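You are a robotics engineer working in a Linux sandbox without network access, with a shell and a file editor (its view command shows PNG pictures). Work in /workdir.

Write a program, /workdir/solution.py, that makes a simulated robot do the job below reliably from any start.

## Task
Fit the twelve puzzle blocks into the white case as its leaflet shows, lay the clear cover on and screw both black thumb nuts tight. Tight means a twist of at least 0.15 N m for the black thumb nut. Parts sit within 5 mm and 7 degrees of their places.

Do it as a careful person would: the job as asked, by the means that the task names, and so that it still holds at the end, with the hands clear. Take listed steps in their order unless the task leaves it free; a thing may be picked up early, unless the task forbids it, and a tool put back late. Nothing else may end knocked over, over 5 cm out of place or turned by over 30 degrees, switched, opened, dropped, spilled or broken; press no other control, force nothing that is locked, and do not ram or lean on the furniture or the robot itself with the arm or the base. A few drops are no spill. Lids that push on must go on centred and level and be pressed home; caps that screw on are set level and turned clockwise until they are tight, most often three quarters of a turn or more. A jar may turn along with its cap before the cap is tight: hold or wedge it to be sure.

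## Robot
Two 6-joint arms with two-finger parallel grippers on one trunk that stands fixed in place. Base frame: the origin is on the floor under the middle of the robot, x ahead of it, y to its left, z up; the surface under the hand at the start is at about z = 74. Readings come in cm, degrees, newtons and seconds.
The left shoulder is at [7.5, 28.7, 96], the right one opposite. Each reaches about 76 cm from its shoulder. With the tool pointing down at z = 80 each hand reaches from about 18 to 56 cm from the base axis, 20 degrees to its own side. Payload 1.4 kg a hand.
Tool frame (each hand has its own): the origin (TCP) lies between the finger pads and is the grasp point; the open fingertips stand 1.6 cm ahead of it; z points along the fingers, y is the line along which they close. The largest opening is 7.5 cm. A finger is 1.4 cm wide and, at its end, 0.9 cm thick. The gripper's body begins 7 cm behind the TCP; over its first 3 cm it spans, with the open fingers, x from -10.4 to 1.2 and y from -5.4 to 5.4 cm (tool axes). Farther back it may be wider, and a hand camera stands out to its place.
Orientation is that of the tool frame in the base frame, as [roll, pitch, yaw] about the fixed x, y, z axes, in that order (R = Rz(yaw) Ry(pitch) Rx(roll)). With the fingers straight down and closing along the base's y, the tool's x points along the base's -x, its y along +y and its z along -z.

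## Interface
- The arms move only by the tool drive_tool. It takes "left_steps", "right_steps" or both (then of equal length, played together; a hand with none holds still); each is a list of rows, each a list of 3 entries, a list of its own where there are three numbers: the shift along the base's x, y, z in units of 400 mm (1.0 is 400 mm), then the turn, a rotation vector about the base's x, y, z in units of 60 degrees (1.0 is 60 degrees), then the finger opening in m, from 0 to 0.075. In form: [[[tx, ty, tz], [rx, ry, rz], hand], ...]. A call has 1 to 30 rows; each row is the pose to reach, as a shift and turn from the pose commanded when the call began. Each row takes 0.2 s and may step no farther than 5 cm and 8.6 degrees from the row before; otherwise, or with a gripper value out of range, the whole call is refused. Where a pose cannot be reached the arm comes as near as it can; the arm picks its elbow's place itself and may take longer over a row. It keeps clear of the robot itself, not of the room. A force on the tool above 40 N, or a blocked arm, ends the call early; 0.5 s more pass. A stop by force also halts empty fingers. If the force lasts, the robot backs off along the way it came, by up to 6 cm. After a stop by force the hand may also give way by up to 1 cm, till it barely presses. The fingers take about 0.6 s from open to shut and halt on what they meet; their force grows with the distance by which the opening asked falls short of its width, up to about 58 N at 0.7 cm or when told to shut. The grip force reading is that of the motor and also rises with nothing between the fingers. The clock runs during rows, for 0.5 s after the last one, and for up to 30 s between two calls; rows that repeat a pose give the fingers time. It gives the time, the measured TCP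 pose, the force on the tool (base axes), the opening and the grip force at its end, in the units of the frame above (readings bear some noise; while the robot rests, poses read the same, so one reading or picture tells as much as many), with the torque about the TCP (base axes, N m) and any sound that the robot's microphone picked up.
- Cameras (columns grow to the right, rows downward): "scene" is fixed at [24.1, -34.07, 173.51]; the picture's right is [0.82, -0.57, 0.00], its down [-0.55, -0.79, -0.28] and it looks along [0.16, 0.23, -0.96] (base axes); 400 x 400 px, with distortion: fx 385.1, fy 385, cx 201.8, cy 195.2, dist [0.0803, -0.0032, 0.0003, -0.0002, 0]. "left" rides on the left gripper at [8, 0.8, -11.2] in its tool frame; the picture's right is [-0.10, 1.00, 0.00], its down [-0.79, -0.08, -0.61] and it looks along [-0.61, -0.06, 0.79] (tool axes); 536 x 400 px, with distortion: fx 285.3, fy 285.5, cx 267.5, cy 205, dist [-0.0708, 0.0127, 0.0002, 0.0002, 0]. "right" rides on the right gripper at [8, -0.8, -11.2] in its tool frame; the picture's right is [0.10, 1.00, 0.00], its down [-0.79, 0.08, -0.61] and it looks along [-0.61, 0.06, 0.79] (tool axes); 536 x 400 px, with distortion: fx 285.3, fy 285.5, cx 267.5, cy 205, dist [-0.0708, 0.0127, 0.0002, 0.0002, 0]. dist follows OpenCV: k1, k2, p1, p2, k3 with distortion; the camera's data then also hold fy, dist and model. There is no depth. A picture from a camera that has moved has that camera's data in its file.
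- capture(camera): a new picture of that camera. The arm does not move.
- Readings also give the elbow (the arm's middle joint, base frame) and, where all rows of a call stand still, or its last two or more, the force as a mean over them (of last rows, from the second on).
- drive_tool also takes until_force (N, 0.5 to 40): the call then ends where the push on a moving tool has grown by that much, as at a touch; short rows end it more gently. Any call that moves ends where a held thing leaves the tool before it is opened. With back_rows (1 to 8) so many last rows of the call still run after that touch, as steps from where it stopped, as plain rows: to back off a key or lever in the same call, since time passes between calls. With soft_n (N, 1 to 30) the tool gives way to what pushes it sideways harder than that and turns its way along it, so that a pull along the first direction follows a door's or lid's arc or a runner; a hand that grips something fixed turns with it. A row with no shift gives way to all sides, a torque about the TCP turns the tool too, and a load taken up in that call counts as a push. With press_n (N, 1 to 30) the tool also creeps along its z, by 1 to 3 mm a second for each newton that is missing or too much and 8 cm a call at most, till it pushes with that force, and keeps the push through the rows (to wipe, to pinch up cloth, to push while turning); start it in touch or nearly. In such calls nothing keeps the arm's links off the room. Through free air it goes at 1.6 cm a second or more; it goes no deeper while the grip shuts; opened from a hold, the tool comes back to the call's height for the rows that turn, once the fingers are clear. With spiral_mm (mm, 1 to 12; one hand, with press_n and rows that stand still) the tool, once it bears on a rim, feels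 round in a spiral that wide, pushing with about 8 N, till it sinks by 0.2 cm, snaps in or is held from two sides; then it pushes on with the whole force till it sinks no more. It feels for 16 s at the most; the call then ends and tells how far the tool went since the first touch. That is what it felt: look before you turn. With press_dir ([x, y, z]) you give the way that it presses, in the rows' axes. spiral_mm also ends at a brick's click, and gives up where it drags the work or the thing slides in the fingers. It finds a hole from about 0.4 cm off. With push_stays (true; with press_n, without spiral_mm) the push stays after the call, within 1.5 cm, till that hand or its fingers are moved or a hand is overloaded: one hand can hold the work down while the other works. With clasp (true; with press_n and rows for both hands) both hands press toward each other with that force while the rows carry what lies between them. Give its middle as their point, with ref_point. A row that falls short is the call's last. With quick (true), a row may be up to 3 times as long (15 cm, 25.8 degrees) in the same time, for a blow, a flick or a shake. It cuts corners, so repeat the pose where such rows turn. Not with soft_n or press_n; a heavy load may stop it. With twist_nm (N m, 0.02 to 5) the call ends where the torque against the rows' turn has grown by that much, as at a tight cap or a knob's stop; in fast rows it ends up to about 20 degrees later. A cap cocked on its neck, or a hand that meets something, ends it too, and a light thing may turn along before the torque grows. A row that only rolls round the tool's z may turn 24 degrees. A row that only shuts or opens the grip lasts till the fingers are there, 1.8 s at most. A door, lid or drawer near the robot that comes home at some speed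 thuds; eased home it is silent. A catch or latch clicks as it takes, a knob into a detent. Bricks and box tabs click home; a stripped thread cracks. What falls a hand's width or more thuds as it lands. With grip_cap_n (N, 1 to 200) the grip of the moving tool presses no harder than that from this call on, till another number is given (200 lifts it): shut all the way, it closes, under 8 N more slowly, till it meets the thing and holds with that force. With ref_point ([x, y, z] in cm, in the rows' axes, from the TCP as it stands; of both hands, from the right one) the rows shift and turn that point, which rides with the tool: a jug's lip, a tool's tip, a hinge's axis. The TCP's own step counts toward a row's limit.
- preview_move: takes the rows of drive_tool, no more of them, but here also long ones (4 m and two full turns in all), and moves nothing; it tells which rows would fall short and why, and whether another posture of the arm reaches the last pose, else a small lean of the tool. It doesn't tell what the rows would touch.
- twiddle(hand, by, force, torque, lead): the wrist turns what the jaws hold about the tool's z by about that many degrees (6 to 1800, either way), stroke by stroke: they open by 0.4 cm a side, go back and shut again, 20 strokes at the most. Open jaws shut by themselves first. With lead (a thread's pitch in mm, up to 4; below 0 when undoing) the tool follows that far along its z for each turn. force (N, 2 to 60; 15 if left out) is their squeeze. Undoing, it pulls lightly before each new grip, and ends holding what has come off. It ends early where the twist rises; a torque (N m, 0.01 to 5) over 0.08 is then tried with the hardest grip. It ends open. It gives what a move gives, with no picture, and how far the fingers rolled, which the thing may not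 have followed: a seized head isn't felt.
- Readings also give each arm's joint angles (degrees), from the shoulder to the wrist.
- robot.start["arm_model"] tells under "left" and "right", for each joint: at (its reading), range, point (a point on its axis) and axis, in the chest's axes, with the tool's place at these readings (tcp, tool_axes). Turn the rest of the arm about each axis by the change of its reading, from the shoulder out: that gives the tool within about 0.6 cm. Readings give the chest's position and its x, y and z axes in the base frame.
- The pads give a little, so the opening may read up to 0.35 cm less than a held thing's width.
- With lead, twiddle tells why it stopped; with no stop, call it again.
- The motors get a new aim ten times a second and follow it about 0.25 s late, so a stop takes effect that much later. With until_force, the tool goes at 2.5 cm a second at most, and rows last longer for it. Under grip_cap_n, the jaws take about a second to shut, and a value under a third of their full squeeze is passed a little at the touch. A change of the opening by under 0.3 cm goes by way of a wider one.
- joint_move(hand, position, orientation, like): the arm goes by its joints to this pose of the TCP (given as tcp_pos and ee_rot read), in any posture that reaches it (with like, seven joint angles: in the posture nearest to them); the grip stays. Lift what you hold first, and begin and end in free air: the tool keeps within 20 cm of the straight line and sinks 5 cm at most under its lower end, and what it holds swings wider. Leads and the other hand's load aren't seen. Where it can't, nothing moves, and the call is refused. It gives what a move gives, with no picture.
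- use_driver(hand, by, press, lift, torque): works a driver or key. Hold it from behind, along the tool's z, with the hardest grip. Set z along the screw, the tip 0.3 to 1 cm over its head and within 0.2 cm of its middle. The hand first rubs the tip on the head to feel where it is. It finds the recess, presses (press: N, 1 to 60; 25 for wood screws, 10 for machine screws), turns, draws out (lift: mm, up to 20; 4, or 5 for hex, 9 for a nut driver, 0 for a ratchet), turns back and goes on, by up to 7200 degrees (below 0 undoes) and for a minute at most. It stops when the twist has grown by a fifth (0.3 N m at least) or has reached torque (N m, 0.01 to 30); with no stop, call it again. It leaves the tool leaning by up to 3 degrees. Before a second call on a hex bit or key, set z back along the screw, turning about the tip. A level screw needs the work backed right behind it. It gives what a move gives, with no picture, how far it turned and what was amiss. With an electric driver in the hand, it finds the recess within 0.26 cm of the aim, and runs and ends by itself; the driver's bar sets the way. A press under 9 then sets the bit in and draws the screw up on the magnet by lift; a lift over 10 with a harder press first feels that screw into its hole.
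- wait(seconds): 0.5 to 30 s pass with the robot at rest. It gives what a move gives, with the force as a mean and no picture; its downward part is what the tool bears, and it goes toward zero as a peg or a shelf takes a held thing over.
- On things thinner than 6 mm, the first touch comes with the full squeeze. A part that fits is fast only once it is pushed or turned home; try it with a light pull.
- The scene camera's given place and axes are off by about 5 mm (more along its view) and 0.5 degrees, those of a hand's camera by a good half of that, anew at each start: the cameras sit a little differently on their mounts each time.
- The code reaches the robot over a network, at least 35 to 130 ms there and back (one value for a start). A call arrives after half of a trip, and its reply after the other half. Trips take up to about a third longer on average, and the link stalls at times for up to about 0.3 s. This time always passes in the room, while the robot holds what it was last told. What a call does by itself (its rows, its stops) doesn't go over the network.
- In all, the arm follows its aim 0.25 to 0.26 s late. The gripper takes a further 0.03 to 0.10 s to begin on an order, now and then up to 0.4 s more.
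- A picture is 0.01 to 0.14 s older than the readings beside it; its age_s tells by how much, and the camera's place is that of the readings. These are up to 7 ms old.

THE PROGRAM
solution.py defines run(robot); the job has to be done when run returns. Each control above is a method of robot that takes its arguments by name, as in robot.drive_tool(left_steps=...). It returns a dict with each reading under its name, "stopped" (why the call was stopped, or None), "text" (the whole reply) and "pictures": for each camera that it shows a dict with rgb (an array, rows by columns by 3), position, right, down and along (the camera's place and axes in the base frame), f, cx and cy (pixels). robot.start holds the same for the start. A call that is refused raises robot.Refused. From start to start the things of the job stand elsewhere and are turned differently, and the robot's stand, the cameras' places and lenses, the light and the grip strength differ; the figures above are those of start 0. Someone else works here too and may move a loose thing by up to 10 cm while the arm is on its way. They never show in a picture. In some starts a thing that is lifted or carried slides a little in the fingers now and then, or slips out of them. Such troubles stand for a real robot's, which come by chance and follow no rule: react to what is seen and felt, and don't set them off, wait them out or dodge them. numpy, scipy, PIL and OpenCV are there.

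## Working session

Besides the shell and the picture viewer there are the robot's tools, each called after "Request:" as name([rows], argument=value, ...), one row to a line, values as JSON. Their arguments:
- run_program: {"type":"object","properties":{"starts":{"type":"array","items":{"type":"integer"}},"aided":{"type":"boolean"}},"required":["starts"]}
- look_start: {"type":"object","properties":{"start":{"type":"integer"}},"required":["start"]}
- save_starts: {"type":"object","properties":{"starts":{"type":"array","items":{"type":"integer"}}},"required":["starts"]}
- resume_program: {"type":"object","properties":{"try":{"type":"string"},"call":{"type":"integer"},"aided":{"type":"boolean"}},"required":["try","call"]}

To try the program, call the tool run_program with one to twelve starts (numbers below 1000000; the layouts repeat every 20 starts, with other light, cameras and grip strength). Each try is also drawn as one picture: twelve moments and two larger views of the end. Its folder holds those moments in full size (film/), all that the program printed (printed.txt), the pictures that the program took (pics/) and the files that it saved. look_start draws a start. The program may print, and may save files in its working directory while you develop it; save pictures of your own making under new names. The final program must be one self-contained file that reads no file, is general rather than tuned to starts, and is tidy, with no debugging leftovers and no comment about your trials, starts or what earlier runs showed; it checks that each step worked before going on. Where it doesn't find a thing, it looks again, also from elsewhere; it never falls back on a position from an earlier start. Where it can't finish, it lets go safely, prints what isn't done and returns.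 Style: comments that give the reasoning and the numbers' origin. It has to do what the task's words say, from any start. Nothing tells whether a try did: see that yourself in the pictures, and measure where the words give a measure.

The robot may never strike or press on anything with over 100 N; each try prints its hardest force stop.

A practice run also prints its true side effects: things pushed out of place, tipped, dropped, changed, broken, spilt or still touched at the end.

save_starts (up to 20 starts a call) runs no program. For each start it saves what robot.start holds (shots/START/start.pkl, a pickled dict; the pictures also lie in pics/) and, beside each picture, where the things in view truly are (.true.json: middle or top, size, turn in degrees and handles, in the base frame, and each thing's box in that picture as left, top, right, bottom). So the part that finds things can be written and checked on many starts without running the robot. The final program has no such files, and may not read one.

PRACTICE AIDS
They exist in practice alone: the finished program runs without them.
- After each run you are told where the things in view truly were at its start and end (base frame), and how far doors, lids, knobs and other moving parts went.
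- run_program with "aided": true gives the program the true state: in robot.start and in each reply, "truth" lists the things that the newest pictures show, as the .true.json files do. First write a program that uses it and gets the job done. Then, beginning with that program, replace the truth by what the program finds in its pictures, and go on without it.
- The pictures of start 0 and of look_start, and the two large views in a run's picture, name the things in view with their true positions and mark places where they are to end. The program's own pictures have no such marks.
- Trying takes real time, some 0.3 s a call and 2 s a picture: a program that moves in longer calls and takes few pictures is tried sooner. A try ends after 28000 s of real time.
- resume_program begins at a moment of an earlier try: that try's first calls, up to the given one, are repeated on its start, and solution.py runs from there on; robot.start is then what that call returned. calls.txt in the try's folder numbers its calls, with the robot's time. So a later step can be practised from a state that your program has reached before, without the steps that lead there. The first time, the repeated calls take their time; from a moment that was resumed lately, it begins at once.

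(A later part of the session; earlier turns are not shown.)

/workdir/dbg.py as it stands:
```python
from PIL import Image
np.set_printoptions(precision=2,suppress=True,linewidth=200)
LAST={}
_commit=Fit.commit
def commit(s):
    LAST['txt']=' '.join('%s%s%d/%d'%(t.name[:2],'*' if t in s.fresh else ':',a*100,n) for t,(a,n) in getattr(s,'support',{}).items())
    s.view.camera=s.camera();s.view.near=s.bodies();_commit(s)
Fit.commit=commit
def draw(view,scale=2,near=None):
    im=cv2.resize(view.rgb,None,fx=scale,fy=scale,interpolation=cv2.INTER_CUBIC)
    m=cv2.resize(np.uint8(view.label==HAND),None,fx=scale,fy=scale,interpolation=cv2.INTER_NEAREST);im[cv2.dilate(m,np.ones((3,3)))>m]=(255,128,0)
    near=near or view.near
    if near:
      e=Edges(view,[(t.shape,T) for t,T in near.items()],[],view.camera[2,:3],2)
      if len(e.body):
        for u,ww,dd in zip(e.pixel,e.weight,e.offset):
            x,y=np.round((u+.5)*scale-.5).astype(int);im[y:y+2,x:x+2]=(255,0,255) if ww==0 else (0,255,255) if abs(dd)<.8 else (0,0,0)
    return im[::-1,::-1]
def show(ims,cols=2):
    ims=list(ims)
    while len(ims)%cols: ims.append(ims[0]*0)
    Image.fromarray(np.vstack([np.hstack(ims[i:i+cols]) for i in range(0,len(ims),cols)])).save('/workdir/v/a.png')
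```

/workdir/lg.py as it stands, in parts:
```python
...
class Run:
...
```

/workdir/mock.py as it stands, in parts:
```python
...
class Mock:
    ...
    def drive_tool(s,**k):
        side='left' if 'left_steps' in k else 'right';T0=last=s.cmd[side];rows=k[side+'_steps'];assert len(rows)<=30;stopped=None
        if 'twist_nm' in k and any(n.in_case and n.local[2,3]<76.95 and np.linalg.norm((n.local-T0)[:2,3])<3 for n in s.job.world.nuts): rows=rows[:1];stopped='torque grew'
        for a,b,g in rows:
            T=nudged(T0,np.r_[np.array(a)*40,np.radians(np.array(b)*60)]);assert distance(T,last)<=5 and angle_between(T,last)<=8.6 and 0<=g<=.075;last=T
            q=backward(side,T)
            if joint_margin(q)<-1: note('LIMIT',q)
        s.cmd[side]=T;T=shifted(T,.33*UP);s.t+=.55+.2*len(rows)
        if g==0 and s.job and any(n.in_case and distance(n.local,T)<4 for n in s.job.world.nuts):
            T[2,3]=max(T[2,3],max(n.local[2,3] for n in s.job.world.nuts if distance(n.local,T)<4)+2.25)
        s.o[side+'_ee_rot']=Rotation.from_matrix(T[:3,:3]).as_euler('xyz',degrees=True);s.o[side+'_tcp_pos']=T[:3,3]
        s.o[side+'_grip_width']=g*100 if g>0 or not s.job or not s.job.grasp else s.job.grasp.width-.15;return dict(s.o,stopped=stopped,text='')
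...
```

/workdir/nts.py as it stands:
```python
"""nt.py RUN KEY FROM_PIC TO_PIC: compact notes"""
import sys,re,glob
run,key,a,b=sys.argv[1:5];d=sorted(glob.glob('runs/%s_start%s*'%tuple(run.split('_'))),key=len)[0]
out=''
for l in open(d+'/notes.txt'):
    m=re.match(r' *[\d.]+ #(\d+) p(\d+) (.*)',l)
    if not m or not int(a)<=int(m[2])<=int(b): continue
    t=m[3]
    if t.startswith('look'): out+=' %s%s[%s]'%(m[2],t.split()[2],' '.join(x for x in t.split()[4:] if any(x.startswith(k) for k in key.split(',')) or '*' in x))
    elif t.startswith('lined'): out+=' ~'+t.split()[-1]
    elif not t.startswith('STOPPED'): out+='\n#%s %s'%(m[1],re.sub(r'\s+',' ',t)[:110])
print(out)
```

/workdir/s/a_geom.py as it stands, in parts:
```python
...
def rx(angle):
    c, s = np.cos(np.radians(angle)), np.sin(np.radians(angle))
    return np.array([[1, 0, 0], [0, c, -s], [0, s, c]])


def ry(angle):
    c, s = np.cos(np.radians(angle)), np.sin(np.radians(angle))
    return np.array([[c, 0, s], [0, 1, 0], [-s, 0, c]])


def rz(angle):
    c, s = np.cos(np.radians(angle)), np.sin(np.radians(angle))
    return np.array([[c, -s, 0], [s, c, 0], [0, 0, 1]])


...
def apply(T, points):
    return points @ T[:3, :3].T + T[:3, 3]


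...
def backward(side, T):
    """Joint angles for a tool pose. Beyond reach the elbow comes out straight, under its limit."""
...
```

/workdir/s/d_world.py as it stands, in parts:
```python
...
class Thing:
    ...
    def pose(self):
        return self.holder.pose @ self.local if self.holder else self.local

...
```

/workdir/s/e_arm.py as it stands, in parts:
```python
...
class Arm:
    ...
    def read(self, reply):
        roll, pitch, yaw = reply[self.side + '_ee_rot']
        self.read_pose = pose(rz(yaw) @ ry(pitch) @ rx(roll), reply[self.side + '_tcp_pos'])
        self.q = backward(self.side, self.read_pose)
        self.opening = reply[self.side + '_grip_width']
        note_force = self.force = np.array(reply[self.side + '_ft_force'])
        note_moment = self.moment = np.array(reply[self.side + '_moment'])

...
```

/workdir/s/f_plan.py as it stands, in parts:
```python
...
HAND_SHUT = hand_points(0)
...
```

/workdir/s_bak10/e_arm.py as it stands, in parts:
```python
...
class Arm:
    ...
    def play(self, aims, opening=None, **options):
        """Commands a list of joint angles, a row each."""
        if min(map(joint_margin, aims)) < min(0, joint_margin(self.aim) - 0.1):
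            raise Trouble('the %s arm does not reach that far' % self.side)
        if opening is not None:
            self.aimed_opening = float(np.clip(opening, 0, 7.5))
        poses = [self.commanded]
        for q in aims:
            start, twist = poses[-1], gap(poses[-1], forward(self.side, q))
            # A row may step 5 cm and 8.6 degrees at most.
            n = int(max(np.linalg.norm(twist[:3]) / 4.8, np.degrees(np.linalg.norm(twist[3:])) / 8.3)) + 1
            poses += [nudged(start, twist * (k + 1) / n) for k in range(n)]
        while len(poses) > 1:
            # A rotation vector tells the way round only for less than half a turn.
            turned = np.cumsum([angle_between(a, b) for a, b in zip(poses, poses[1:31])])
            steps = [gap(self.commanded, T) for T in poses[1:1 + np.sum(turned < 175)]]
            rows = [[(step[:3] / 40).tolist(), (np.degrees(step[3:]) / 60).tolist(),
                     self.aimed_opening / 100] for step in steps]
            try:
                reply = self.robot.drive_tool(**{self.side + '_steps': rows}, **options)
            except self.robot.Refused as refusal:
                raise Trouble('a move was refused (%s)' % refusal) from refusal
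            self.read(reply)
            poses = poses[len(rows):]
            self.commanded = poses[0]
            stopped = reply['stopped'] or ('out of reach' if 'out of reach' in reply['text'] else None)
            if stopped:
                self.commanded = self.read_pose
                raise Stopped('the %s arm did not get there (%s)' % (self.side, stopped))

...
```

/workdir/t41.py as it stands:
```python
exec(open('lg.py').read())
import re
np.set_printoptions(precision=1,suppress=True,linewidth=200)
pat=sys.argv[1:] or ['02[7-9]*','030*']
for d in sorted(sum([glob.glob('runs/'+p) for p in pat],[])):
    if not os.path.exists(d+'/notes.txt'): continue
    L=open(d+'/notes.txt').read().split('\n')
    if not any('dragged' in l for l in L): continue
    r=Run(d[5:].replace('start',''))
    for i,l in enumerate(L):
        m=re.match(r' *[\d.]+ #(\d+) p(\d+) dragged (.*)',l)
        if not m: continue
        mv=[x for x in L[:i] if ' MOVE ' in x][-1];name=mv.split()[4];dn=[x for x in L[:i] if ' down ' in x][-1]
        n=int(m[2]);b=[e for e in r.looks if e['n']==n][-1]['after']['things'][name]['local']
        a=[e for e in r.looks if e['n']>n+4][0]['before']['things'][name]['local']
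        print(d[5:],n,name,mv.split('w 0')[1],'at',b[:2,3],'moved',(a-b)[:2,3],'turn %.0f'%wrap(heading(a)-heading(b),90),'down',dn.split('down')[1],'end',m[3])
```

Request:
run_program(starts=[106,102,103,105,107,110,111,113,118,126,124,135])

```text
start 106: the program ran to its end; ended at 1456 s after 732 calls; force stops 0; side effects: none; picture: runs/032_start106/film.png
truly, at the start (base frame, cm): puzzle case middle [29.5, -11.2, 75.9], turned -89.0 degrees; straight puzzle block middle [42.5, 8.0, 74.9], turned 41.0 degrees; squat puzzle block middle [33.6, 19.6, 74.9], turned 73.0 degrees; branched puzzle block middle [50.8, -29.1, 74.9], turned -84.0 degrees; corner puzzle block middle [55.6, -39.5, 74.9], turned 64.0 degrees; elbow puzzle block middle [44.5, -37.5, 74.9], turned -99.0 degrees; cross puzzle block middle [43.3, 22.4, 74.9], turned 87.0 degrees; forked puzzle block middle [27.5, -42.5, 74.9], turned 79.0 degrees; zigzag puzzle block middle [25.2, 7.9, 74.9], turned -10.0 degrees; arch puzzle block middle [25.0, -33.0, 74.9], turned 65.0 degrees; hammer puzzle block middle [53.8, 23.3, 74.9], turned 164.0 degrees; stair puzzle block middle [58.9, 15.5, 74.9], turned 89.0 degrees; stepped puzzle block middle [35.8, -28.9, 74.9], turned -70.0 degrees; window cover middle [43.5, -10.8, 75.1], turned -94.0 degrees; black thumb nut middle [34.3, 6.1, 74.7], turned 84.0 degrees; black thumb nut middle [52.7, 15.6, 74.7], turned -174.0 degrees
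truly, at the end (base frame, cm): puzzle case middle [29.9, -11.3, 75.9], turned -87.0 degrees; straight puzzle block middle [30.3, -4.1, 75.4], turned 92.0 degrees; squat puzzle block middle [32.0, -6.4, 75.4], turned -87.0 degrees; branched puzzle block middle [33.1, -11.2, 75.4], turned -87.0 degrees; corner puzzle block middle [32.5, -16.8, 75.4], turned -88.0 degrees; elbow puzzle block middle [31.7, -14.5, 75.4], turned -88.0 degrees; cross puzzle block middle [30.6, -9.0, 75.4], turned 94.0 degrees; forked puzzle block middle [29.3, -12.2, 75.4], turned -86.0 degrees; zigzag puzzle block middle [29.4, -15.4, 75.4], turned 92.0 degrees; arch puzzle block middle [27.8, -17.8, 75.4], turned -88.0 degrees; hammer puzzle block middle [27.3, -5.8, 75.4], turned -88.0 degrees; stair puzzle block middle [27.4, -9.1, 75.4], turned -88.0 degrees; stepped puzzle block middle [26.8, -13.1, 75.4], turned -87.0 degrees; window cover middle [29.9, -11.3, 77.5], turned -87.0 degrees; black thumb nut middle [30.3, -21.1, 77.5], turned 65.0 degrees; black thumb nut middle [29.5, -1.5, 77.5], turned -45.0 degrees
Held up, as the right arm fell short.
Held up, as the right arm was stopped (stopped in row 17 (right hand): the arm was blocked (arm near the robot's body); the commanded pose is now the measured one).
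sim 1456 real 1874 cpu 229 pics 238

start 102: the program ran to its end; ended at 1486 s after 738 calls; force stops 0; side effects: none; picture: runs/032_start102/film.png
truly, at the start (base frame, cm): puzzle case middle [34.9, 4.5, 75.9], turned -91.0 degrees; straight puzzle block middle [53.5, 32.7, 74.9], turned -69.0 degrees; squat puzzle block middle [43.5, 32.1, 74.9], turned -97.0 degrees; branched puzzle block middle [48.3, -23.4, 74.9], turned 157.0 degrees; corner puzzle block middle [34.9, -26.0, 74.9], turned 159.0 degrees; elbow puzzle block middle [60.2, -22.9, 74.9], turned 17.0 degrees; cross puzzle block middle [63.0, 30.5, 74.9], turned 155.0 degrees; forked puzzle block middle [31.6, -18.2, 74.9], turned -4.0 degrees; zigzag puzzle block middle [32.8, 36.8, 74.9], turned 9.0 degrees; arch puzzle block middle [51.4, -10.9, 74.9], turned 51.0 degrees; hammer puzzle block middle [46.0, 23.4, 74.9], turned 82.0 degrees; stair puzzle block middle [36.8, 24.2, 74.9], turned -60.0 degrees; stepped puzzle block middle [39.9, -12.9, 74.9], turned -145.0 degrees; window cover middle [50.7, 5.8, 75.1], turned -84.0 degrees; black thumb nut middle [55.3, 26.4, 74.7], turned 151.0 degrees; black thumb nut middle [29.4, 21.9, 74.7], turned 14.0 degrees
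truly, at the end (base frame, cm): puzzle case middle [34.5, 4.0, 75.9], turned -90.0 degrees; straight puzzle block middle [35.3, 11.2, 75.4], turned -90.0 degrees; squat puzzle block middle [36.9, 8.9, 75.4], turned -91.0 degrees; branched puzzle block middle [37.7, 4.0, 75.4], turned -91.0 degrees; corner puzzle block middle [36.8, -1.7, 75.4], turned -90.0 degrees; elbow puzzle block middle [36.1, 0.8, 75.4], turned -90.0 degrees; cross puzzle block middle [35.3, 6.5, 75.4], turned 179.0 degrees; forked puzzle block middle [33.7, 3.3, 75.4], turned -89.0 degrees; zigzag puzzle block middle [33.7, 0.2, 75.4], turned 91.0 degrees; arch puzzle block middle [32.1, -2.3, 75.4], turned -91.0 degrees; hammer puzzle block middle [32.2, 9.7, 75.4], turned -91.0 degrees; stair puzzle block middle [32.2, 6.5, 75.4], turned -91.0 degrees; stepped puzzle block middle [31.3, 2.5, 75.4], turned -90.0 degrees; window cover middle [34.4, 4.0, 77.5], turned -90.0 degrees; black thumb nut middle [34.5, 13.8, 77.5], turned 125.0 degrees; black thumb nut middle [34.4, -5.8, 77.5], turned 80.0 degrees
Held up, as the I is not where it was.
sim 1486 real 1882 cpu 213 pics 246

start 103: the program ran to its end; ended at 1481 s after 747 calls; force stops 0; side effects: none; picture: runs/032_start103/film.png
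truly, at the start (base frame, cm): puzzle case middle [40.0, 3.8, 75.9], turned -88.0 degrees; straight puzzle block middle [70.4, 32.3, 74.9], turned 61.0 degrees; squat puzzle block middle [33.7, 19.7, 74.9], turned -4.0 degrees; branched puzzle block middle [46.4, -26.7, 74.9], turned -122.0 degrees; corner puzzle block middle [31.4, -18.2, 74.9], turned -34.0 degrees; elbow puzzle block middle [68.7, -24.6, 74.9], turned -81.0 degrees; cross puzzle block middle [49.2, 33.9, 74.9], turned -103.0 degrees; forked puzzle block middle [40.1, -12.3, 74.9], turned -178.0 degrees; zigzag puzzle block middle [49.4, 22.3, 74.9], turned -42.0 degrees; arch puzzle block middle [39.3, -19.1, 74.9], turned 174.0 degrees; hammer puzzle block middle [58.0, 30.9, 74.9], turned 100.0 degrees; stair puzzle block middle [39.8, 23.9, 74.9], turned -84.0 degrees; stepped puzzle block middle [48.7, -17.4, 74.9], turned -96.0 degrees; window cover middle [54.5, 0.1, 75.1], turned -81.0 degrees; black thumb nut middle [39.7, 30.9, 74.7], turned -13.0 degrees; black thumb nut middle [41.0, 36.6, 74.7], turned 120.0 degrees
truly, at the end (base frame, cm): puzzle case middle [40.0, 3.7, 75.9], turned -87.0 degrees; straight puzzle block middle [40.4, 11.0, 75.4], turned 93.0 degrees; squat puzzle block middle [42.1, 8.7, 75.4], turned -87.0 degrees; branched puzzle block middle [43.2, 3.7, 75.4], turned -87.0 degrees; corner puzzle block middle [42.7, -1.9, 75.4], turned -87.0 degrees; elbow puzzle block middle [41.8, 0.5, 75.4], turned -88.0 degrees; cross puzzle block middle [40.7, 6.3, 75.4], turned -176.0 degrees; forked puzzle block middle [39.4, 2.8, 75.4], turned -87.0 degrees; zigzag puzzle block middle [39.5, -0.4, 75.4], turned -88.0 degrees; arch puzzle block middle [38.0, -2.8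, 75.4], turned -87.0 degrees; hammer puzzle block middle [37.3, 9.2, 75.4], turned -87.0 degrees; stair puzzle block middle [37.6, 6.0, 75.4], turned -86.0 degrees; stepped puzzle block middle [37.0, 1.9, 75.4], turned -89.0 degrees; window cover middle [39.9, 3.8, 77.5], turned -87.0 degrees; black thumb nut middle [40.4, -6.1, 77.5], turned -94.0 degrees; black thumb nut middle [39.5, 13.4, 77.5], turned 100.0 degrees
sim 1481 real 1864 cpu 210 pics 242

start 105: the program ran to its end; ended at 1558 s after 770 calls; force stops 0; side effects: none; picture: runs/032_start105/film.png
truly, at the start (base frame, cm): puzzle case middle [36.9, -13.0, 75.9], turned -91.0 degrees; straight puzzle block middle [53.0, 9.9, 74.9], turned -100.0 degrees; squat puzzle block middle [43.6, 5.9, 74.9], turned -152.0 degrees; branched puzzle block middle [42.4, -27.7, 74.9], turned -178.0 degrees; corner puzzle block middle [48.5, -38.0, 74.9], turned -116.0 degrees; elbow puzzle block middle [58.8, -23.0, 74.9], turned 111.0 degrees; cross puzzle block middle [49.8, 16.5, 74.9], turned 107.0 degrees; forked puzzle block middle [36.3, -36.6, 74.9], turned -40.0 degrees; zigzag puzzle block middle [37.7, 13.1, 74.9], turned 12.0 degrees; arch puzzle block middle [69.8, -34.3, 74.9], turned 144.0 degrees; hammer puzzle block middle [67.0, 25.8, 74.9], turned -132.0 degrees; stair puzzle block middle [44.9, 23.7, 74.9], turned -95.0 degrees; stepped puzzle block middle [51.2, -20.3, 74.9], turned -1.0 degrees; window cover middle [56.5, -6.0, 75.1], turned -90.0 degrees; black thumb nut middle [37.5, 1.2, 74.7], turned 12.0 degrees; black thumb nut middle [35.0, 20.6, 74.7], turned 167.0 degrees
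truly, at the end (base frame, cm): puzzle case middle [36.2, -13.2, 75.9], turned -91.0 degrees; straight puzzle block middle [37.1, -6.0, 75.4], turned -91.0 degrees; squat puzzle block middle [38.6, -8.4, 75.4], turned -91.0 degrees; branched puzzle block middle [39.3, -13.3, 75.4], turned -91.0 degrees; corner puzzle block middle [38.5, -18.9, 75.4], turned -90.0 degrees; elbow puzzle block middle [37.8, -16.5, 75.4], turned -91.0 degrees; cross puzzle block middle [37.0, -10.9, 75.4], turned 179.0 degrees; forked puzzle block middle [35.4, -14.0, 75.4], turned -91.0 degrees; zigzag puzzle block middle [35.4, -17.2, 75.4], turned -91.0 degrees; arch puzzle block middle [33.8, -19.5, 75.4], turned -91.0 degrees; hammer puzzle block middle [33.8, -7.6, 75.4], turned -91.0 degrees; stair puzzle block middle [33.9, -10.8, 75.4], turned -90.0 degrees; stepped puzzle block middle [33.0, -14.8, 75.4], turned -90.0 degrees; window cover middle [36.2, -13.2, 77.5], turned 89.0 degrees; black thumb nut middle [36.3, -3.4, 77.5], turned -11.0 degrees; black thumb nut middle [36.1, -23.0, 77.5], turned 142.0 degrees
Held up, as the L or the case was lost from sight.
Held up, as the F is not where it was.
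sim 1558 real 2025 cpu 274 pics 254

start 107: the program ran to its end; ended at 1451 s after 749 calls; force stops 0; side effects: none; picture: runs/032_start107/film.png
truly, at the start (base frame, cm): puzzle case middle [36.6, -2.3, 75.9], turned 83.0 degrees; straight puzzle block middle [60.8, 30.5, 74.9], turned 86.0 degrees; squat puzzle block middle [29.4, 19.4, 74.9], turned -52.0 degrees; branched puzzle block middle [55.1, -22.4, 74.9], turned -91.0 degrees; corner puzzle block middle [41.2, -32.8, 74.9], turned -95.0 degrees; elbow puzzle block middle [42.0, -24.1, 74.9], turned 20.0 degrees; cross puzzle block middle [34.9, 26.6, 74.9], turned -164.0 degrees; forked puzzle block middle [32.8, -24.8, 74.9], turned -174.0 degrees; zigzag puzzle block middle [50.4, 16.2, 74.9], turned 67.0 degrees; arch puzzle block middle [34.3, -36.9, 74.9], turned 178.0 degrees; hammer puzzle block middle [66.4, 24.0, 74.9], turned 156.0 degrees; stair puzzle block middle [51.5, 24.3, 74.9], turned 144.0 degrees; stepped puzzle block middle [49.0, -32.6, 74.9], turned 53.0 degrees; window cover middle [50.7, -5.7, 75.1], turned -92.0 degrees; black thumb nut middle [33.3, 12.9, 74.7], turned 114.0 degrees; black thumb nut middle [40.2, 18.6, 74.7], turned -10.0 degrees
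truly, at the end (base frame, cm): puzzle case middle [36.6, -2.5, 75.9], turned 83.0 degrees; straight puzzle block middle [38.1, 4.6, 75.4], turned 83.0 degrees; squat puzzle block middle [39.5, 2.1, 75.4], turned -97.0 degrees; branched puzzle block middle [39.8, -2.9, 75.4], turned -96.0 degrees; corner puzzle block middle [38.4, -8.4, 75.4], turned -96.0 degrees; elbow puzzle block middle [37.9, -5.9, 75.4], turned -97.0 degrees; cross puzzle block middle [37.7, -0.1, 75.4], turned 174.0 degrees; forked puzzle block middle [35.9, -3.1, 75.4], turned -94.0 degrees; zigzag puzzle block middle [35.5, -6.4, 75.4], turned 83.0 degrees; arch puzzle block middle [33.6, -8.7, 75.4], turned -97.0 degrees; hammer puzzle block middle [34.8, 3.3, 75.4], turned -97.0 degrees; stair puzzle block middle [34.5, 0.2, 75.4], turned -95.0 degrees; stepped puzzle block middle [33.3, -3.7, 75.4], turned -96.0 degrees; window cover middle [36.5, -2.6, 77.5], turned -96.0 degrees; black thumb nut middle [35.5, -12.3, 77.5], turned -128.0 degrees; black thumb nut middle [37.7, 7.2, 77.5], turned -45.0 degrees
sim 1451 real 1836 cpu 196 pics 239

start 110: the program ran to its end; ended at 1302 s after 656 calls; force stops 0; side effects: none; picture: runs/032_start110/film.png
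truly, at the start (base frame, cm): puzzle case middle [35.2, 3.7, 75.9], turned -81.0 degrees; straight puzzle block middle [48.6, 29.7, 74.9], turned -5.0 degrees; squat puzzle block middle [31.4, 33.7, 74.9], turned 43.0 degrees; branched puzzle block middle [56.3, -22.2, 74.9], turned 117.0 degrees; corner puzzle block middle [38.1, -19.1, 74.9], turned -7.0 degrees; elbow puzzle block middle [47.7, -19.7, 74.9], turned 9.0 degrees; cross puzzle block middle [43.5, 28.5, 74.9], turned -90.0 degrees; forked puzzle block middle [30.1, -19.5, 74.9], turned 1.0 degrees; zigzag puzzle block middle [36.4, 23.5, 74.9], turned -17.0 degrees; arch puzzle block middle [47.1, -12.1, 74.9], turned -62.0 degrees; hammer puzzle block middle [55.1, 25.9, 74.9], turned 175.0 degrees; stair puzzle block middle [47.5, 20.4, 74.9], turned 146.0 degrees; stepped puzzle block middle [30.1, -29.3, 74.9], turned -80.0 degrees; window cover middle [51.5, 4.0, 75.1], turned -90.0 degrees; black thumb nut middle [43.7, 35.2, 74.7], turned 49.0 degrees; black thumb nut middle [66.2, 36.7, 74.7], turned 7.0 degrees
truly, at the end (base frame, cm): puzzle case middle [35.1, 3.3, 75.9], turned -82.0 degrees; straight puzzle block middle [34.9, 10.6, 75.4], turned -82.0 degrees; squat puzzle block middle [36.8, 8.4, 75.4], turned -82.0 degrees; branched puzzle block middle [38.3, 3.7, 75.4], turned -82.0 degrees; corner puzzle block middle [38.2, -1.9, 75.4], turned -82.0 degrees; elbow puzzle block middle [37.2, 0.3, 75.4], turned -82.0 degrees; cross puzzle block middle [35.6, 5.9, 75.4], turned 9.0 degrees; forked puzzle block middle [34.5, 2.4, 75.4], turned -83.0 degrees; zigzag puzzle block middle [34.9, -0.7, 75.4], turned -83.0 degrees; arch puzzle block middle [33.6, -3.3, 75.4], turned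 -82.0 degrees; hammer puzzle block middle [31.9, 8.6, 75.4], turned -82.0 degrees; stair puzzle block middle [32.4, 5.4, 75.4], turned -81.0 degrees; stepped puzzle block middle [32.3, 1.3, 75.4], turned -83.0 degrees; window cover middle [35.0, 3.3, 77.5], turned -82.0 degrees; black thumb nut middle [36.5, -6.4, 77.5], turned 34.0 degrees; black thumb nut middle [33.8, 13.0, 77.5], turned -5.0 degrees
sim 1302 real 1707 cpu 195 pics 216

start 111: the program ran to its end; ended at 1429 s after 695 calls; force stops 0; side effects: none; picture: runs/032_start111/film.png
truly, at the start (base frame, cm): puzzle case middle [38.6, -0.8, 75.9], turned -89.0 degrees; straight puzzle block middle [69.7, 30.4, 74.9], turned -46.0 degrees; squat puzzle block middle [53.4, 16.7, 74.9], turned -3.0 degrees; branched puzzle block middle [55.2, -20.6, 74.9], turned 121.0 degrees; corner puzzle block middle [44.4, -30.9, 74.9], turned 16.0 degrees; elbow puzzle block middle [75.2, -25.5, 74.9], turned -92.0 degrees; cross puzzle block middle [36.5, 22.1, 74.9], turned -55.0 degrees; forked puzzle block middle [39.8, -17.2, 74.9], turned -178.0 degrees; zigzag puzzle block middle [45.8, 17.2, 74.9], turned 99.0 degrees; arch puzzle block middle [36.9, -24.1, 74.9], turned 97.0 degrees; hammer puzzle block middle [47.0, 24.7, 74.9], turned -100.0 degrees; stair puzzle block middle [36.9, 31.8, 74.9], turned -157.0 degrees; stepped puzzle block middle [47.0, -18.1, 74.9], turned 61.0 degrees; window cover middle [53.6, 0.5, 75.1], turned -82.0 degrees; black thumb nut middle [56.6, 26.1, 74.7], turned -98.0 degrees; black thumb nut middle [43.9, 33.5, 74.7], turned 135.0 degrees
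truly, at the end (base frame, cm): puzzle case middle [38.2, -1.0, 75.9], turned -89.0 degrees; straight puzzle block middle [38.7, 6.2, 75.4], turned -90.0 degrees; squat puzzle block middle [40.3, 3.9, 75.4], turned -90.0 degrees; branched puzzle block middle [41.2, -1.0, 75.4], turned -89.0 degrees; corner puzzle block middle [40.5, -6.6, 75.4], turned -88.0 degrees; elbow puzzle block middle [39.7, -4.2, 75.4], turned -89.0 degrees; cross puzzle block middle [38.8, 1.5, 75.4], turned -89.0 degrees; forked puzzle block middle [37.3, -1.9, 75.4], turned -89.0 degrees; zigzag puzzle block middle [37.4, -5.1, 75.4], turned 91.0 degrees; arch puzzle block middle [35.8, -7.5, 75.4], turned -89.0 degrees; hammer puzzle block middle [35.6, 4.6, 75.4], turned -89.0 degrees; stair puzzle block middle [35.7, 1.5, 75.4], turned -89.0 degrees; stepped puzzle block middle [34.9, -2.7, 75.4], turned -89.0 degrees; window cover middle [38.1, -1.2, 77.5], turned -89.0 degrees; black thumb nut middle [38.0, 8.8, 77.5], turned -121.0 degrees; black thumb nut middle [38.3, -10.8, 77.5], turned 82.0 degrees
sim 1429 real 1821 cpu 204 pics 226

start 113: the program ran to its end; ended at 1524 s after 762 calls; force stops 0; side effects: none; picture: runs/032_start113/film.png
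truly, at the start (base frame, cm): puzzle case middle [41.5, 9.0, 75.9], turned -90.0 degrees; straight puzzle block middle [55.5, 41.6, 74.9], turned -101.0 degrees; squat puzzle block middle [38.5, 39.3, 74.9], turned 168.0 degrees; branched puzzle block middle [57.0, -6.0, 74.9], turned -82.0 degrees; corner puzzle block middle [70.7, -18.7, 74.9], turned 105.0 degrees; elbow puzzle block middle [63.1, -17.1, 74.9], turned 98.0 degrees; cross puzzle block middle [46.5, 36.9, 74.9], turned -42.0 degrees; forked puzzle block middle [53.8, -14.8, 74.9], turned 157.0 degrees; zigzag puzzle block middle [44.1, 26.3, 74.9], turned -69.0 degrees; arch puzzle block middle [46.3, -14.4, 74.9], turned 56.0 degrees; hammer puzzle block middle [52.0, 27.0, 74.9], turned 178.0 degrees; stair puzzle block middle [38.8, -9.6, 74.9], turned -116.0 degrees; stepped puzzle block middle [38.7, -22.4, 74.9], turned -179.0 degrees; window cover middle [56.5, 10.8, 75.1], turned -89.0 degrees; black thumb nut middle [37.9, 27.4, 74.7], turned 4.0 degrees; black thumb nut middle [67.5, 35.7, 74.7], turned -107.0 degrees
truly, at the end (base frame, cm): puzzle case middle [41.5, 8.7, 75.9], turned -87.0 degrees; straight puzzle block middle [42.1, 16.0, 75.4], turned -87.0 degrees; squat puzzle block middle [43.7, 13.7, 75.4], turned -87.0 degrees; branched puzzle block middle [44.7, 9.0, 75.4], turned -87.0 degrees; corner puzzle block middle [44.2, 3.3, 75.4], turned -86.0 degrees; elbow puzzle block middle [43.3, 5.6, 75.4], turned -87.0 degrees; cross puzzle block middle [42.2, 11.3, 75.4], turned -87.0 degrees; forked puzzle block middle [40.8, 8.0, 75.4], turned -87.0 degrees; zigzag puzzle block middle [41.0, 4.8, 75.4], turned -88.0 degrees; arch puzzle block middle [39.5, 2.4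, 75.4], turned -87.0 degrees; hammer puzzle block middle [39.0, 14.2, 75.4], turned -87.0 degrees; stair puzzle block middle [39.1, 11.0, 75.4], turned -87.0 degrees; stepped puzzle block middle [38.4, 7.0, 75.4], turned -88.0 degrees; window cover middle [41.4, 8.8, 77.5], turned 93.0 degrees; black thumb nut middle [42.0, -1.0, 77.5], turned 100.0 degrees; black thumb nut middle [41.1, 18.5, 77.5], turned -67.0 degrees
Held up, as the left hand could not be lined up.
Held up, as the left arm was stopped (stopped in row 24 (left hand): the held thing left the tool; the commanded pose is now the measured one).
sim 1524 real 1960 cpu 254 pics 253

start 118: the program ran to its end; ended at 1305 s after 652 calls; force stops 0; side effects: none; picture: runs/032_start118/film.png
truly, at the start (base frame, cm): puzzle case middle [34.1, -0.5, 75.9], turned -94.0 degrees; straight puzzle block middle [40.7, 18.0, 74.9], turned 0.0 degrees; squat puzzle block middle [32.2, 15.8, 74.9], turned -136.0 degrees; branched puzzle block middle [56.1, -19.3, 74.9], turned 99.0 degrees; corner puzzle block middle [42.5, -31.2, 74.9], turned -19.0 degrees; elbow puzzle block middle [59.7, -29.1, 74.9], turned 132.0 degrees; cross puzzle block middle [39.1, 29.6, 74.9], turned -7.0 degrees; forked puzzle block middle [38.9, -19.8, 74.9], turned -70.0 degrees; zigzag puzzle block middle [49.6, 27.6, 74.9], turned -31.0 degrees; arch puzzle block middle [50.1, -24.8, 74.9], turned -166.0 degrees; hammer puzzle block middle [54.6, 16.1, 74.9], turned 72.0 degrees; stair puzzle block middle [27.7, 30.6, 74.9], turned 167.0 degrees; stepped puzzle block middle [47.2, -17.2, 74.9], turned 168.0 degrees; window cover middle [49.0, -0.8, 75.1], turned -91.0 degrees; black thumb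 nut middle [35.9, 23.7, 74.7], turned 158.0 degrees; black thumb nut middle [60.1, 28.9, 74.7], turned 46.0 degrees
truly, at the end (base frame, cm): puzzle case middle [33.8, -0.9, 75.9], turned -93.0 degrees; straight puzzle block middle [34.9, 6.3, 75.4], turned 87.0 degrees; squat puzzle block middle [36.4, 3.9, 75.4], turned -93.0 degrees; branched puzzle block middle [36.9, -1.1, 75.4], turned -93.0 degrees; corner puzzle block middle [35.7, -6.6, 75.4], turned -93.0 degrees; elbow puzzle block middle [35.1, -4.3, 75.4], turned -94.0 degrees; cross puzzle block middle [34.7, 1.5, 75.4], turned 87.0 degrees; forked puzzle block middle [32.8, -1.7, 75.4], turned -93.0 degrees; zigzag puzzle block middle [32.7, -4.9, 75.4], turned -94.0 degrees; arch puzzle block middle [30.9, -7.2, 75.4], turned -93.0 degrees; hammer puzzle block middle [31.7, 4.9, 75.4], turned -93.0 degrees; stair puzzle block middle [31.5, 1.7, 75.4], turned -93.0 degrees; stepped puzzle block middle [30.4, -2.4, 75.4], turned -93.0 degrees; window cover middle [33.6, -1.0, 77.5], turned -93.0 degrees; black thumb nut middle [33.2, -10.7, 77.5], turned -104.0 degrees; black thumb nut middle [34.3, 8.9, 77.5], turned 138.0 degrees
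sim 1305 real 1689 cpu 171 pics 209

start 126: the program ran to its end; ended at 1498 s after 720 calls; force stops 0; side effects: none; picture: runs/032_start126/film.png
truly, at the start (base frame, cm): puzzle case middle [29.5, -11.2, 75.9], turned -89.0 degrees; straight puzzle block middle [42.5, 8.0, 74.9], turned 41.0 degrees; squat puzzle block middle [33.6, 19.6, 74.9], turned 73.0 degrees; branched puzzle block middle [50.8, -29.1, 74.9], turned -84.0 degrees; corner puzzle block middle [55.6, -39.5, 74.9], turned 64.0 degrees; elbow puzzle block middle [44.5, -37.5, 74.9], turned -99.0 degrees; cross puzzle block middle [43.3, 22.4, 74.9], turned 87.0 degrees; forked puzzle block middle [27.5, -42.5, 74.9], turned 79.0 degrees; zigzag puzzle block middle [25.2, 7.9, 74.9], turned -10.0 degrees; arch puzzle block middle [25.0, -33.0, 74.9], turned 65.0 degrees; hammer puzzle block middle [53.8, 23.3, 74.9], turned 164.0 degrees; stair puzzle block middle [58.9, 15.5, 74.9], turned 89.0 degrees; stepped puzzle block middle [35.8, -28.9, 74.9], turned -70.0 degrees; window cover middle [43.5, -10.8, 75.1], turned -94.0 degrees; black thumb nut middle [34.3, 6.1, 74.7], turned 84.0 degrees; black thumb nut middle [52.7, 15.6, 74.7], turned -174.0 degrees
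truly, at the end (base frame, cm): puzzle case middle [29.6, -11.3, 75.9], turned -89.0 degrees; straight puzzle block middle [30.3, -4.0, 75.4], turned 90.0 degrees; squat puzzle block middle [31.9, -6.4, 75.4], turned -89.0 degrees; branched puzzle block middle [32.8, -11.3, 75.4], turned -89.0 degrees; corner puzzle block middle [32.1, -16.8, 75.4], turned -89.0 degrees; elbow puzzle block middle [31.3, -14.4, 75.4], turned -89.0 degrees; cross puzzle block middle [30.4, -8.9, 75.4], turned 90.0 degrees; forked puzzle block middle [28.8, -12.1, 75.4], turned -89.0 degrees; zigzag puzzle block middle [28.9, -15.2, 75.4], turned 91.0 degrees; arch puzzle block middle [27.3, -17.7, 75.4], turned -87.0 degrees; hammer puzzle block middle [27.1, -5.7, 75.4], turned -90.0 degrees; stair puzzle block middle [27.2, -8.9, 75.4], turned -88.0 degrees; stepped puzzle block middle [26.4, -12.9, 75.4], turned -89.0 degrees; window cover middle [29.6, -11.1, 77.5], turned -89.0 degrees; black thumb nut middle [29.8, -21.1, 77.5], turned 64.0 degrees; black thumb nut middle [29.4, -1.5, 77.5], turned -47.0 degrees
Held up, as the right arm fell short.
Held up, as the I is out of reach.
Held up, as the I was not gripped.
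Held up, as the right arm fell short.
Held up, as the right arm fell short.
sim 1498 real 1976 cpu 266 pics 237

start 124: the program ran to its end; ended at 1495 s after 729 calls; force stops 0; side effects: none; picture: runs/032_start124/film.png
truly, at the start (base frame, cm): puzzle case middle [41.6, -6.9, 75.9], turned -88.0 degrees; straight puzzle block middle [71.9, 21.2, 74.9], turned -100.0 degrees; squat puzzle block middle [36.9, 26.7, 74.9], turned 145.0 degrees; branched puzzle block middle [60.6, -21.9, 74.9], turned -81.0 degrees; corner puzzle block middle [52.7, -35.3, 74.9], turned -50.0 degrees; elbow puzzle block middle [61.1, -35.2, 74.9], turned -171.0 degrees; cross puzzle block middle [45.8, 15.8, 74.9], turned -4.0 degrees; forked puzzle block middle [39.7, -25.3, 74.9], turned 155.0 degrees; zigzag puzzle block middle [53.2, 15.3, 74.9], turned -120.0 degrees; arch puzzle block middle [43.2, -34.4, 74.9], turned 48.0 degrees; hammer puzzle block middle [44.0, 25.6, 74.9], turned 97.0 degrees; stair puzzle block middle [38.6, 10.2, 74.9], turned 102.0 degrees; stepped puzzle block middle [52.2, -24.1, 74.9], turned 105.0 degrees; window cover middle [55.2, -5.2, 75.1], turned -92.0 degrees; black thumb nut middle [64.1, 26.4, 74.7], turned 62.0 degrees; black thumb nut middle [60.6, 20.9, 74.7], turned -122.0 degrees
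truly, at the end (base frame, cm): puzzle case middle [41.1, -7.3, 75.9], turned -91.0 degrees; straight puzzle block middle [42.0, -0.1, 75.4], turned -92.0 degrees; squat puzzle block middle [43.5, -2.5, 75.4], turned -91.0 degrees; branched puzzle block middle [44.3, -7.5, 75.4], turned -92.0 degrees; corner puzzle block middle [43.3, -13.0, 75.4], turned -91.0 degrees; elbow puzzle block middle [42.7, -10.6, 75.4], turned -91.0 degrees; cross puzzle block middle [41.9, -4.9, 75.4], turned 91.0 degrees; forked puzzle block middle [40.3, -8.1, 75.4], turned -92.0 degrees; zigzag puzzle block middle [40.2, -11.3, 75.4], turned -92.0 degrees; arch puzzle block middle [38.5, -13.6, 75.4], turned -90.0 degrees; hammer puzzle block middle [38.7, -1.8, 75.4], turned -91.0 degrees; stair puzzle block middle [38.7, -4.9, 75.4], turned -90.0 degrees; stepped puzzle block middle [37.9, -8.9, 75.4], turned -91.0 degrees; window cover middle [41.0, -7.3, 77.5], turned -91.0 degrees; black thumb nut middle [41.2, 2.5, 77.5], turned -143.0 degrees; black thumb nut middle [40.9, -17.1, 77.5], turned -144.0 degrees
sim 1495 real 1887 cpu 219 pics 233

start 135: the program ran to its end; ended at 1765 s after 834 calls; force stops 0; side effects: none; picture: runs/032_start135/film.png
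truly, at the start (base frame, cm): puzzle case middle [42.9, 4.6, 75.9], turned -85.0 degrees; straight puzzle block middle [72.5, 31.1, 74.9], turned -21.0 degrees; squat puzzle block middle [37.8, 37.0, 74.9], turned -111.0 degrees; branched puzzle block middle [53.8, -17.8, 74.9], turned 25.0 degrees; corner puzzle block middle [36.8, -20.9, 74.9], turned -178.0 degrees; elbow puzzle block middle [67.4, -26.1, 74.9], turned 87.0 degrees; cross puzzle block middle [41.0, 28.5, 74.9], turned -153.0 degrees; forked puzzle block middle [37.5, -11.0, 74.9], turned 84.0 degrees; zigzag puzzle block middle [51.3, 35.4, 74.9], turned 119.0 degrees; arch puzzle block middle [44.4, -15.5, 74.9], turned -85.0 degrees; hammer puzzle block middle [59.5, 33.0, 74.9], turned 67.0 degrees; stair puzzle block middle [49.5, 22.8, 74.9], turned -79.0 degrees; stepped puzzle block middle [44.9, -26.4, 74.9], turned 41.0 degrees; window cover middle [57.6, 3.1, 75.1], turned -90.0 degrees; black thumb nut middle [32.1, 4.3, 74.7], turned 138.0 degrees; black thumb nut middle [34.6, 21.1, 74.7], turned 55.0 degrees
truly, at the end (base frame, cm): puzzle case middle [43.0, 4.3, 75.9], turned -84.0 degrees; straight puzzle block middle [43.1, 11.5, 75.4], turned 96.0 degrees; squat puzzle block middle [44.9, 9.4, 75.4], turned -84.0 degrees; branched puzzle block middle [46.2, 4.6, 75.4], turned -84.0 degrees; corner puzzle block middle [46.0, -1.1, 75.4], turned -84.0 degrees; elbow puzzle block middle [45.0, 1.3, 75.4], turned -84.0 degrees; cross puzzle block middle [43.6, 6.8, 75.4], turned -173.0 degrees; forked puzzle block middle [42.4, 3.3, 75.4], turned -84.0 degrees; zigzag puzzle block middle [42.7, 0.2, 75.4], turned 96.0 degrees; arch puzzle block middle [41.3, -2.4, 75.4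], turned -84.0 degrees; hammer puzzle block middle [40.1, 9.5, 75.4], turned -84.0 degrees; stair puzzle block middle [40.4, 6.4, 75.4], turned -83.0 degrees; stepped puzzle block middle [40.2, 2.2, 75.4], turned -84.0 degrees; window cover middle [43.1, 4.2, 77.5], turned -84.0 degrees; black thumb nut middle [44.1, -5.5, 77.5], turned 119.0 degrees; black thumb nut middle [42.0, 14.0, 77.5], turned 36.0 degrees
Held up, as the left arm was stopped (stopped in row 5 (left hand): the held thing left the tool; the commanded pose is now the measured one).
sim 1765 real 2217 cpu 316 pics 281
```

```bash
cd /workdir; export OMP_NUM_THREADS=1; grep -n TROUBLE runs/032*/notes.txt | cut -c1-150; python3 t41.py '032*'; python3 nts.py 032_126 I 14 60
```

```text
runs/032_start102/notes.txt:16:  97.6 #36 p16 TROUBLE the I is not where it was
runs/032_start105/notes.txt:160: 433.5 #215 p84 TROUBLE the L or the case was lost from sight
runs/032_start105/notes.txt:205: 555.8 #274 p108 TROUBLE the F is not where it was
runs/032_start106/notes.txt:158: 414.4 #214 p84 TROUBLE the right arm fell short
runs/032_start106/notes.txt:248: 629.7 #325 p126 TROUBLE the right arm was stopped (stopped in row 17 (right hand): the arm was blocked (arm near the 
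runs/032_start113/notes.txt:79: 256.6 #121 p49 TROUBLE the left hand could not be lined up
runs/032_start113/notes.txt:331: 872.6 #441 p176 TROUBLE the left arm was stopped (stopped in row 24 (left hand): the held thing left the tool; the co
runs/032_start126/notes.txt:145: 385.8 #196 p79 TROUBLE the right arm fell short
runs/032_start126/notes.txt:217: 555.1 #284 p114 TROUBLE the I is out of reach
runs/032_start126/notes.txt:232: 619.7 #300 p121 TROUBLE the I was not gripped
runs/032_start126/notes.txt:241: 660.3 #312 p126 TROUBLE the right arm fell short
runs/032_start126/notes.txt:242: 661.2 #313 p126 TROUBLE the right arm fell short
runs/032_start135/notes.txt:265: 788.2 #353 p141 TROUBLE the left arm was stopped (stopped in row 5 (left hand): the held thing left the tool; the com
032_start105 136 U  yaw 11 tilt 40 drag [-6.86 -1.38 -0.  ] at [ 69.9 -33.3] moved [-4.7 -0.9] turn -1 down  [4.26 0.03 8.48] end [12.02  0.66  8.08] [ 2.3 -0.5  1.8]
032_start106 147 W  yaw -77 tilt 48 drag [-1.52  6.83 -0.  ] at [58.8 15. ] moved [-1.1  6.3] turn -0 down  [ 1.98 -0.66  3.1 ] end [ 4.64 -6.31  1.8 ] [ 1.2 -0.3  1.1]
032_start111 19 I  ya at [69.8 29.1] moved [-3.3 -0.2] turn 0 down  [ 2.6  -0.39  6.21] end [10.05 -0.05  5.67] [2.1 1.4 0. ]
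032_start126 149 W  yaw -77 tilt 48 drag [-1.56  6.82 -0.  ] at [58.8 15.3] moved [-1.2  6.4] turn -1 down  [ 1.19 -0.67  3.07] end [ 4.84 -5.9   1.48] [0.9 0.1 1.1]
032_start135 20 I  yaw 2 tilt 48 drag [-6.99 -0.32 -0.  ] at [71.7 31.8] moved [-6.2 -0.4] turn -1 down  [3.64 0.54 6.47] end [9.29 0.39 5.2 ] [1.8 0.  2.2]
032_start135 27 I  yaw 1 tilt 48 drag [-3.5  -0.09 -0.  ] at [65.2 31.4] moved [-2.7 -0. ] turn 2 down  [2.8  0.09 4.38] end [8.03 0.01 3.88] [ 0.7 -0.3  1.1]
032_start135 33 I  yaw 59 tilt 40 drag [-3.51 -6.05 -0.  ] at [62.6 31.4] moved [-2.1 -4.6] turn 1 down  [3.49 0.55 8.37] end [11.8   6.98  8.3 ] [ 2.9 -0.9  1.9]
 14l[] 14r[I:100/29] 14l[I:100/19] 14r[I:100/14] 14l[I:100/38] 14r[I:100/32] 14l[I:100/22] 14r[] 14l[I:100/31] 14r[I:100/22] 14l[I:100/38] 14r[I:100/50]
#32 MOVE I left w 1.5 yaw 90 tilt 0 None 15l[I:100/37] 16l[I:100/41] ~1.00
#37 down [ 0.44 -0.62 -0.17]
#38 gripped 1.39 17l[I:100/24] 18l[I:100/24] 19l[I:100/24] ~1.49 20l[I:100/24] ~1.33 21l[I:100/24] ~1.36 22l[I:100/24] ~0.81 23l[I:100/24]
#52 in hand I lowest 0.0 [ 0.82 -0.4 1.8 0.06 -0.1 -0.22] F [-0.9 0.3 2.1] 24l[I:100/38]
#55 PLACED I True [ 0.8 -0.33 0.5 -1.02 0.1 -0.06]
#55 MOVE P left w 4.7 yaw 0 tilt 0 None 25l[] 26l[] ~1.78 27l[] ~0.77
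#62 down [0.62 0.51 0.11]
#63 gripped 4.60 28l[] 29l[I:100/45] 30l[I:100/51] ~2.02 31l[I:100/51] ~0.68 32l[I:100/52]
#74 in hand P lowest 0.0 [0.36 0.21 0.78 0.01 0.03 0.18] F [0.6 0.1 1.2] 33l[I:100/46]
#77 PLACED P True [ 0.05 0.74 0.38 -0.28 0.06 -0.07]
#77 MOVE V right w 1.5 yaw 0 tilt 22 [ 43.65 -30.21] 34r[] 35r[] ~1.91 36r[] ~1.63
#85 down [-0.68 0.35 -0.52]
#86 gripped 1.37 37r[] 38r[] 39r[]
#95 MOVE V right w 4.7 yaw 90 tilt 0 None 40r[] 41r[] ~1.92 42r[] ~0.60
#102 down [-1.7 -0.07 0.06]
#103 gripped 4.59 43r[] 44r[I:100/44 Y*100/32] 45r[I:100/36] ~1.25 46r[I:100/36] ~0.48 47r[I:100/11]
#113 in hand V lowest 0.0 [ 0.25 0.64 -0.52 0.34 -0.27 0.02] F [-0.7 -0.2 1.8] 48r[I:100/47]
#116 PLACED V True [-1.4 0.14 -0.54 -0.59 -0.44 0.77]
#116 MOVE Y right w 3.1 yaw 180 tilt 0 None 49r[] 50r[] ~1.01
#121 down [-0.33 0.45 -1.83]
#122 gripped 2.98 51r[] 52r[I:100/14] 53r[I:100/14] ~1.88 54r[I:92/14] ~1.51 55r[I:100/13] ~0.29 56r[I:100/14]
#134 in hand Y lowest 0.0 [ 0.87 0.28 1.92 0.07 -0.16 -0.08] F [-0.1 -0.9 3.5] 57r[I:100/17]
#137 PLACED Y True [ 0.95 -2.52 0.7 1.22 -0.79 -0.21]
#137 POKE right [2.4 1.69 1.64] [-0. 1.04 -0. ] 58r[] 59r[] ~0.57
#143 short 2.41
#144 short 1.85
#145 short 1.63 60r[]
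#149 MOVE X left w 4.7 yaw 0 tilt 0 None
```

```bash
cd /workdir; export OMP_NUM_THREADS=1; cat > t42.py <<'EOF'
exec(open('lg.py').read())
np.set_printoptions(precision=1,suppress=True,linewidth=200)
for d in sorted(sum([glob.glob('runs/'+p) for p in sys.argv[1:]],[])):
    if not os.path.exists(d+'/notes.txt'): continue
    N=open(d+'/notes.txt').read()
    if 'fell short' not in N and 'blocked' not in N and 'did not get there' not in N: continue
    r=Run(d[5:].replace('start',''))
    for c in r.calls:
        t=c['o'].get('text','')
        if 'out of reach' in t or 'blocked' in t:
            side='left' if 'left_steps' in c['kw'] else 'right'
            o=c['o'];roll,pitch,yaw=o[side+'_ee_rot'];T=pose(rz(yaw)@ry(pitch)@rx(roll),o[side+'_tcp_pos'])
            hp=apply(T,HAND_SHUT[:,:3]);k=(hp[:,0]-HAND_SHUT[:,3]).argmin()
            print(d[5:],c['n'],'p%d'%c['pic'],side,len(c['kw'][side+'_steps']),T[:3,3],'q',backward(side,T),'rear',hp[k],HAND_SHUT[k,3],'|',[l for l in t.split('\n') if 'reach' in l or 'blocked' in l][0][:230])
EOF
python3 t42.py '030*' '032*'
```

```text
030_start86 291 p115 right 11 [ 25.4 -32.3  79. ] q [-20.5   0.2 154.   24.1  -0.7  92.4] rear [ 16.1 -39.8  88.7] 0.7 | right hand out of reach, approached as far as the arm can: row 7 (row 7: the arm would meet the robot's body; short by 0.5 cm and 0.0 degrees)
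030_start90 277 p113 left 9 [30.4 -2.8 79.3] q [-55.6  31.4 109.7  22.5 -18.5 -63.2] rear [17.4 -2.4 86.9] 2.5 | left hand out of reach, approached as far as the arm can: row 3 (row 3: the arm would meet the robot's body; short by 0.5 cm and 0.0 degrees)
032_start106 214 p84 right 10 [26.4  6.  81.4] q [ 61.2  45.   79.6  52.4  -3.8 -22.2] rear [21.2  4.9 88.5] 0.7 | right hand out of reach, approached as far as the arm can: row 8 (row 8: the arm would meet the other arm; short by 1.2 cm and 1.0 degrees)
032_start106 325 p126 right 18 [ 25.1 -32.1  81.5] q [-21.   -5.2 151.   33.4  -1.6  89. ] rear [ 16.2 -40.3  91.1] 0.7 | stopped in row 17 (right hand): the arm was blocked (arm near the robot's body); the commanded pose is now the measured one
032_start126 196 p79 right 17 [26.3  5.7 81.4] q [ 61.1  45.3  79.3  53.2  -2.6 -16.3] rear [20.9  5.3 88.5] 0.7 | right hand out of reach, approached as far as the arm can: row 14 (row 14: the arm would meet the other arm; short by 0.7 cm and 2.0 degrees)
032_start126 312 p126 right 11 [ 25.4 -32.1  78.3] q [-20.6   2.5 154.6  21.6  -1.6  91.4] rear [ 16.2 -39.9  87.8] 0.7 | right hand out of reach, approached as far as the arm can: row 10 (row 10: the arm would meet the robot's body; short by 0.3 cm and 0.0 degrees)
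032_start126 313 p126 right 7 [ 25.4 -32.1  78.3] q [-20.6   2.5 154.6  21.6  -1.6  91.4] rear [ 16.2 -39.9  87.8] 0.7 | right hand out of reach, approached as far as the arm can: row 1 (row 1: the arm would meet the robot's body; short by 0.5 cm and 0.0 degrees)
```

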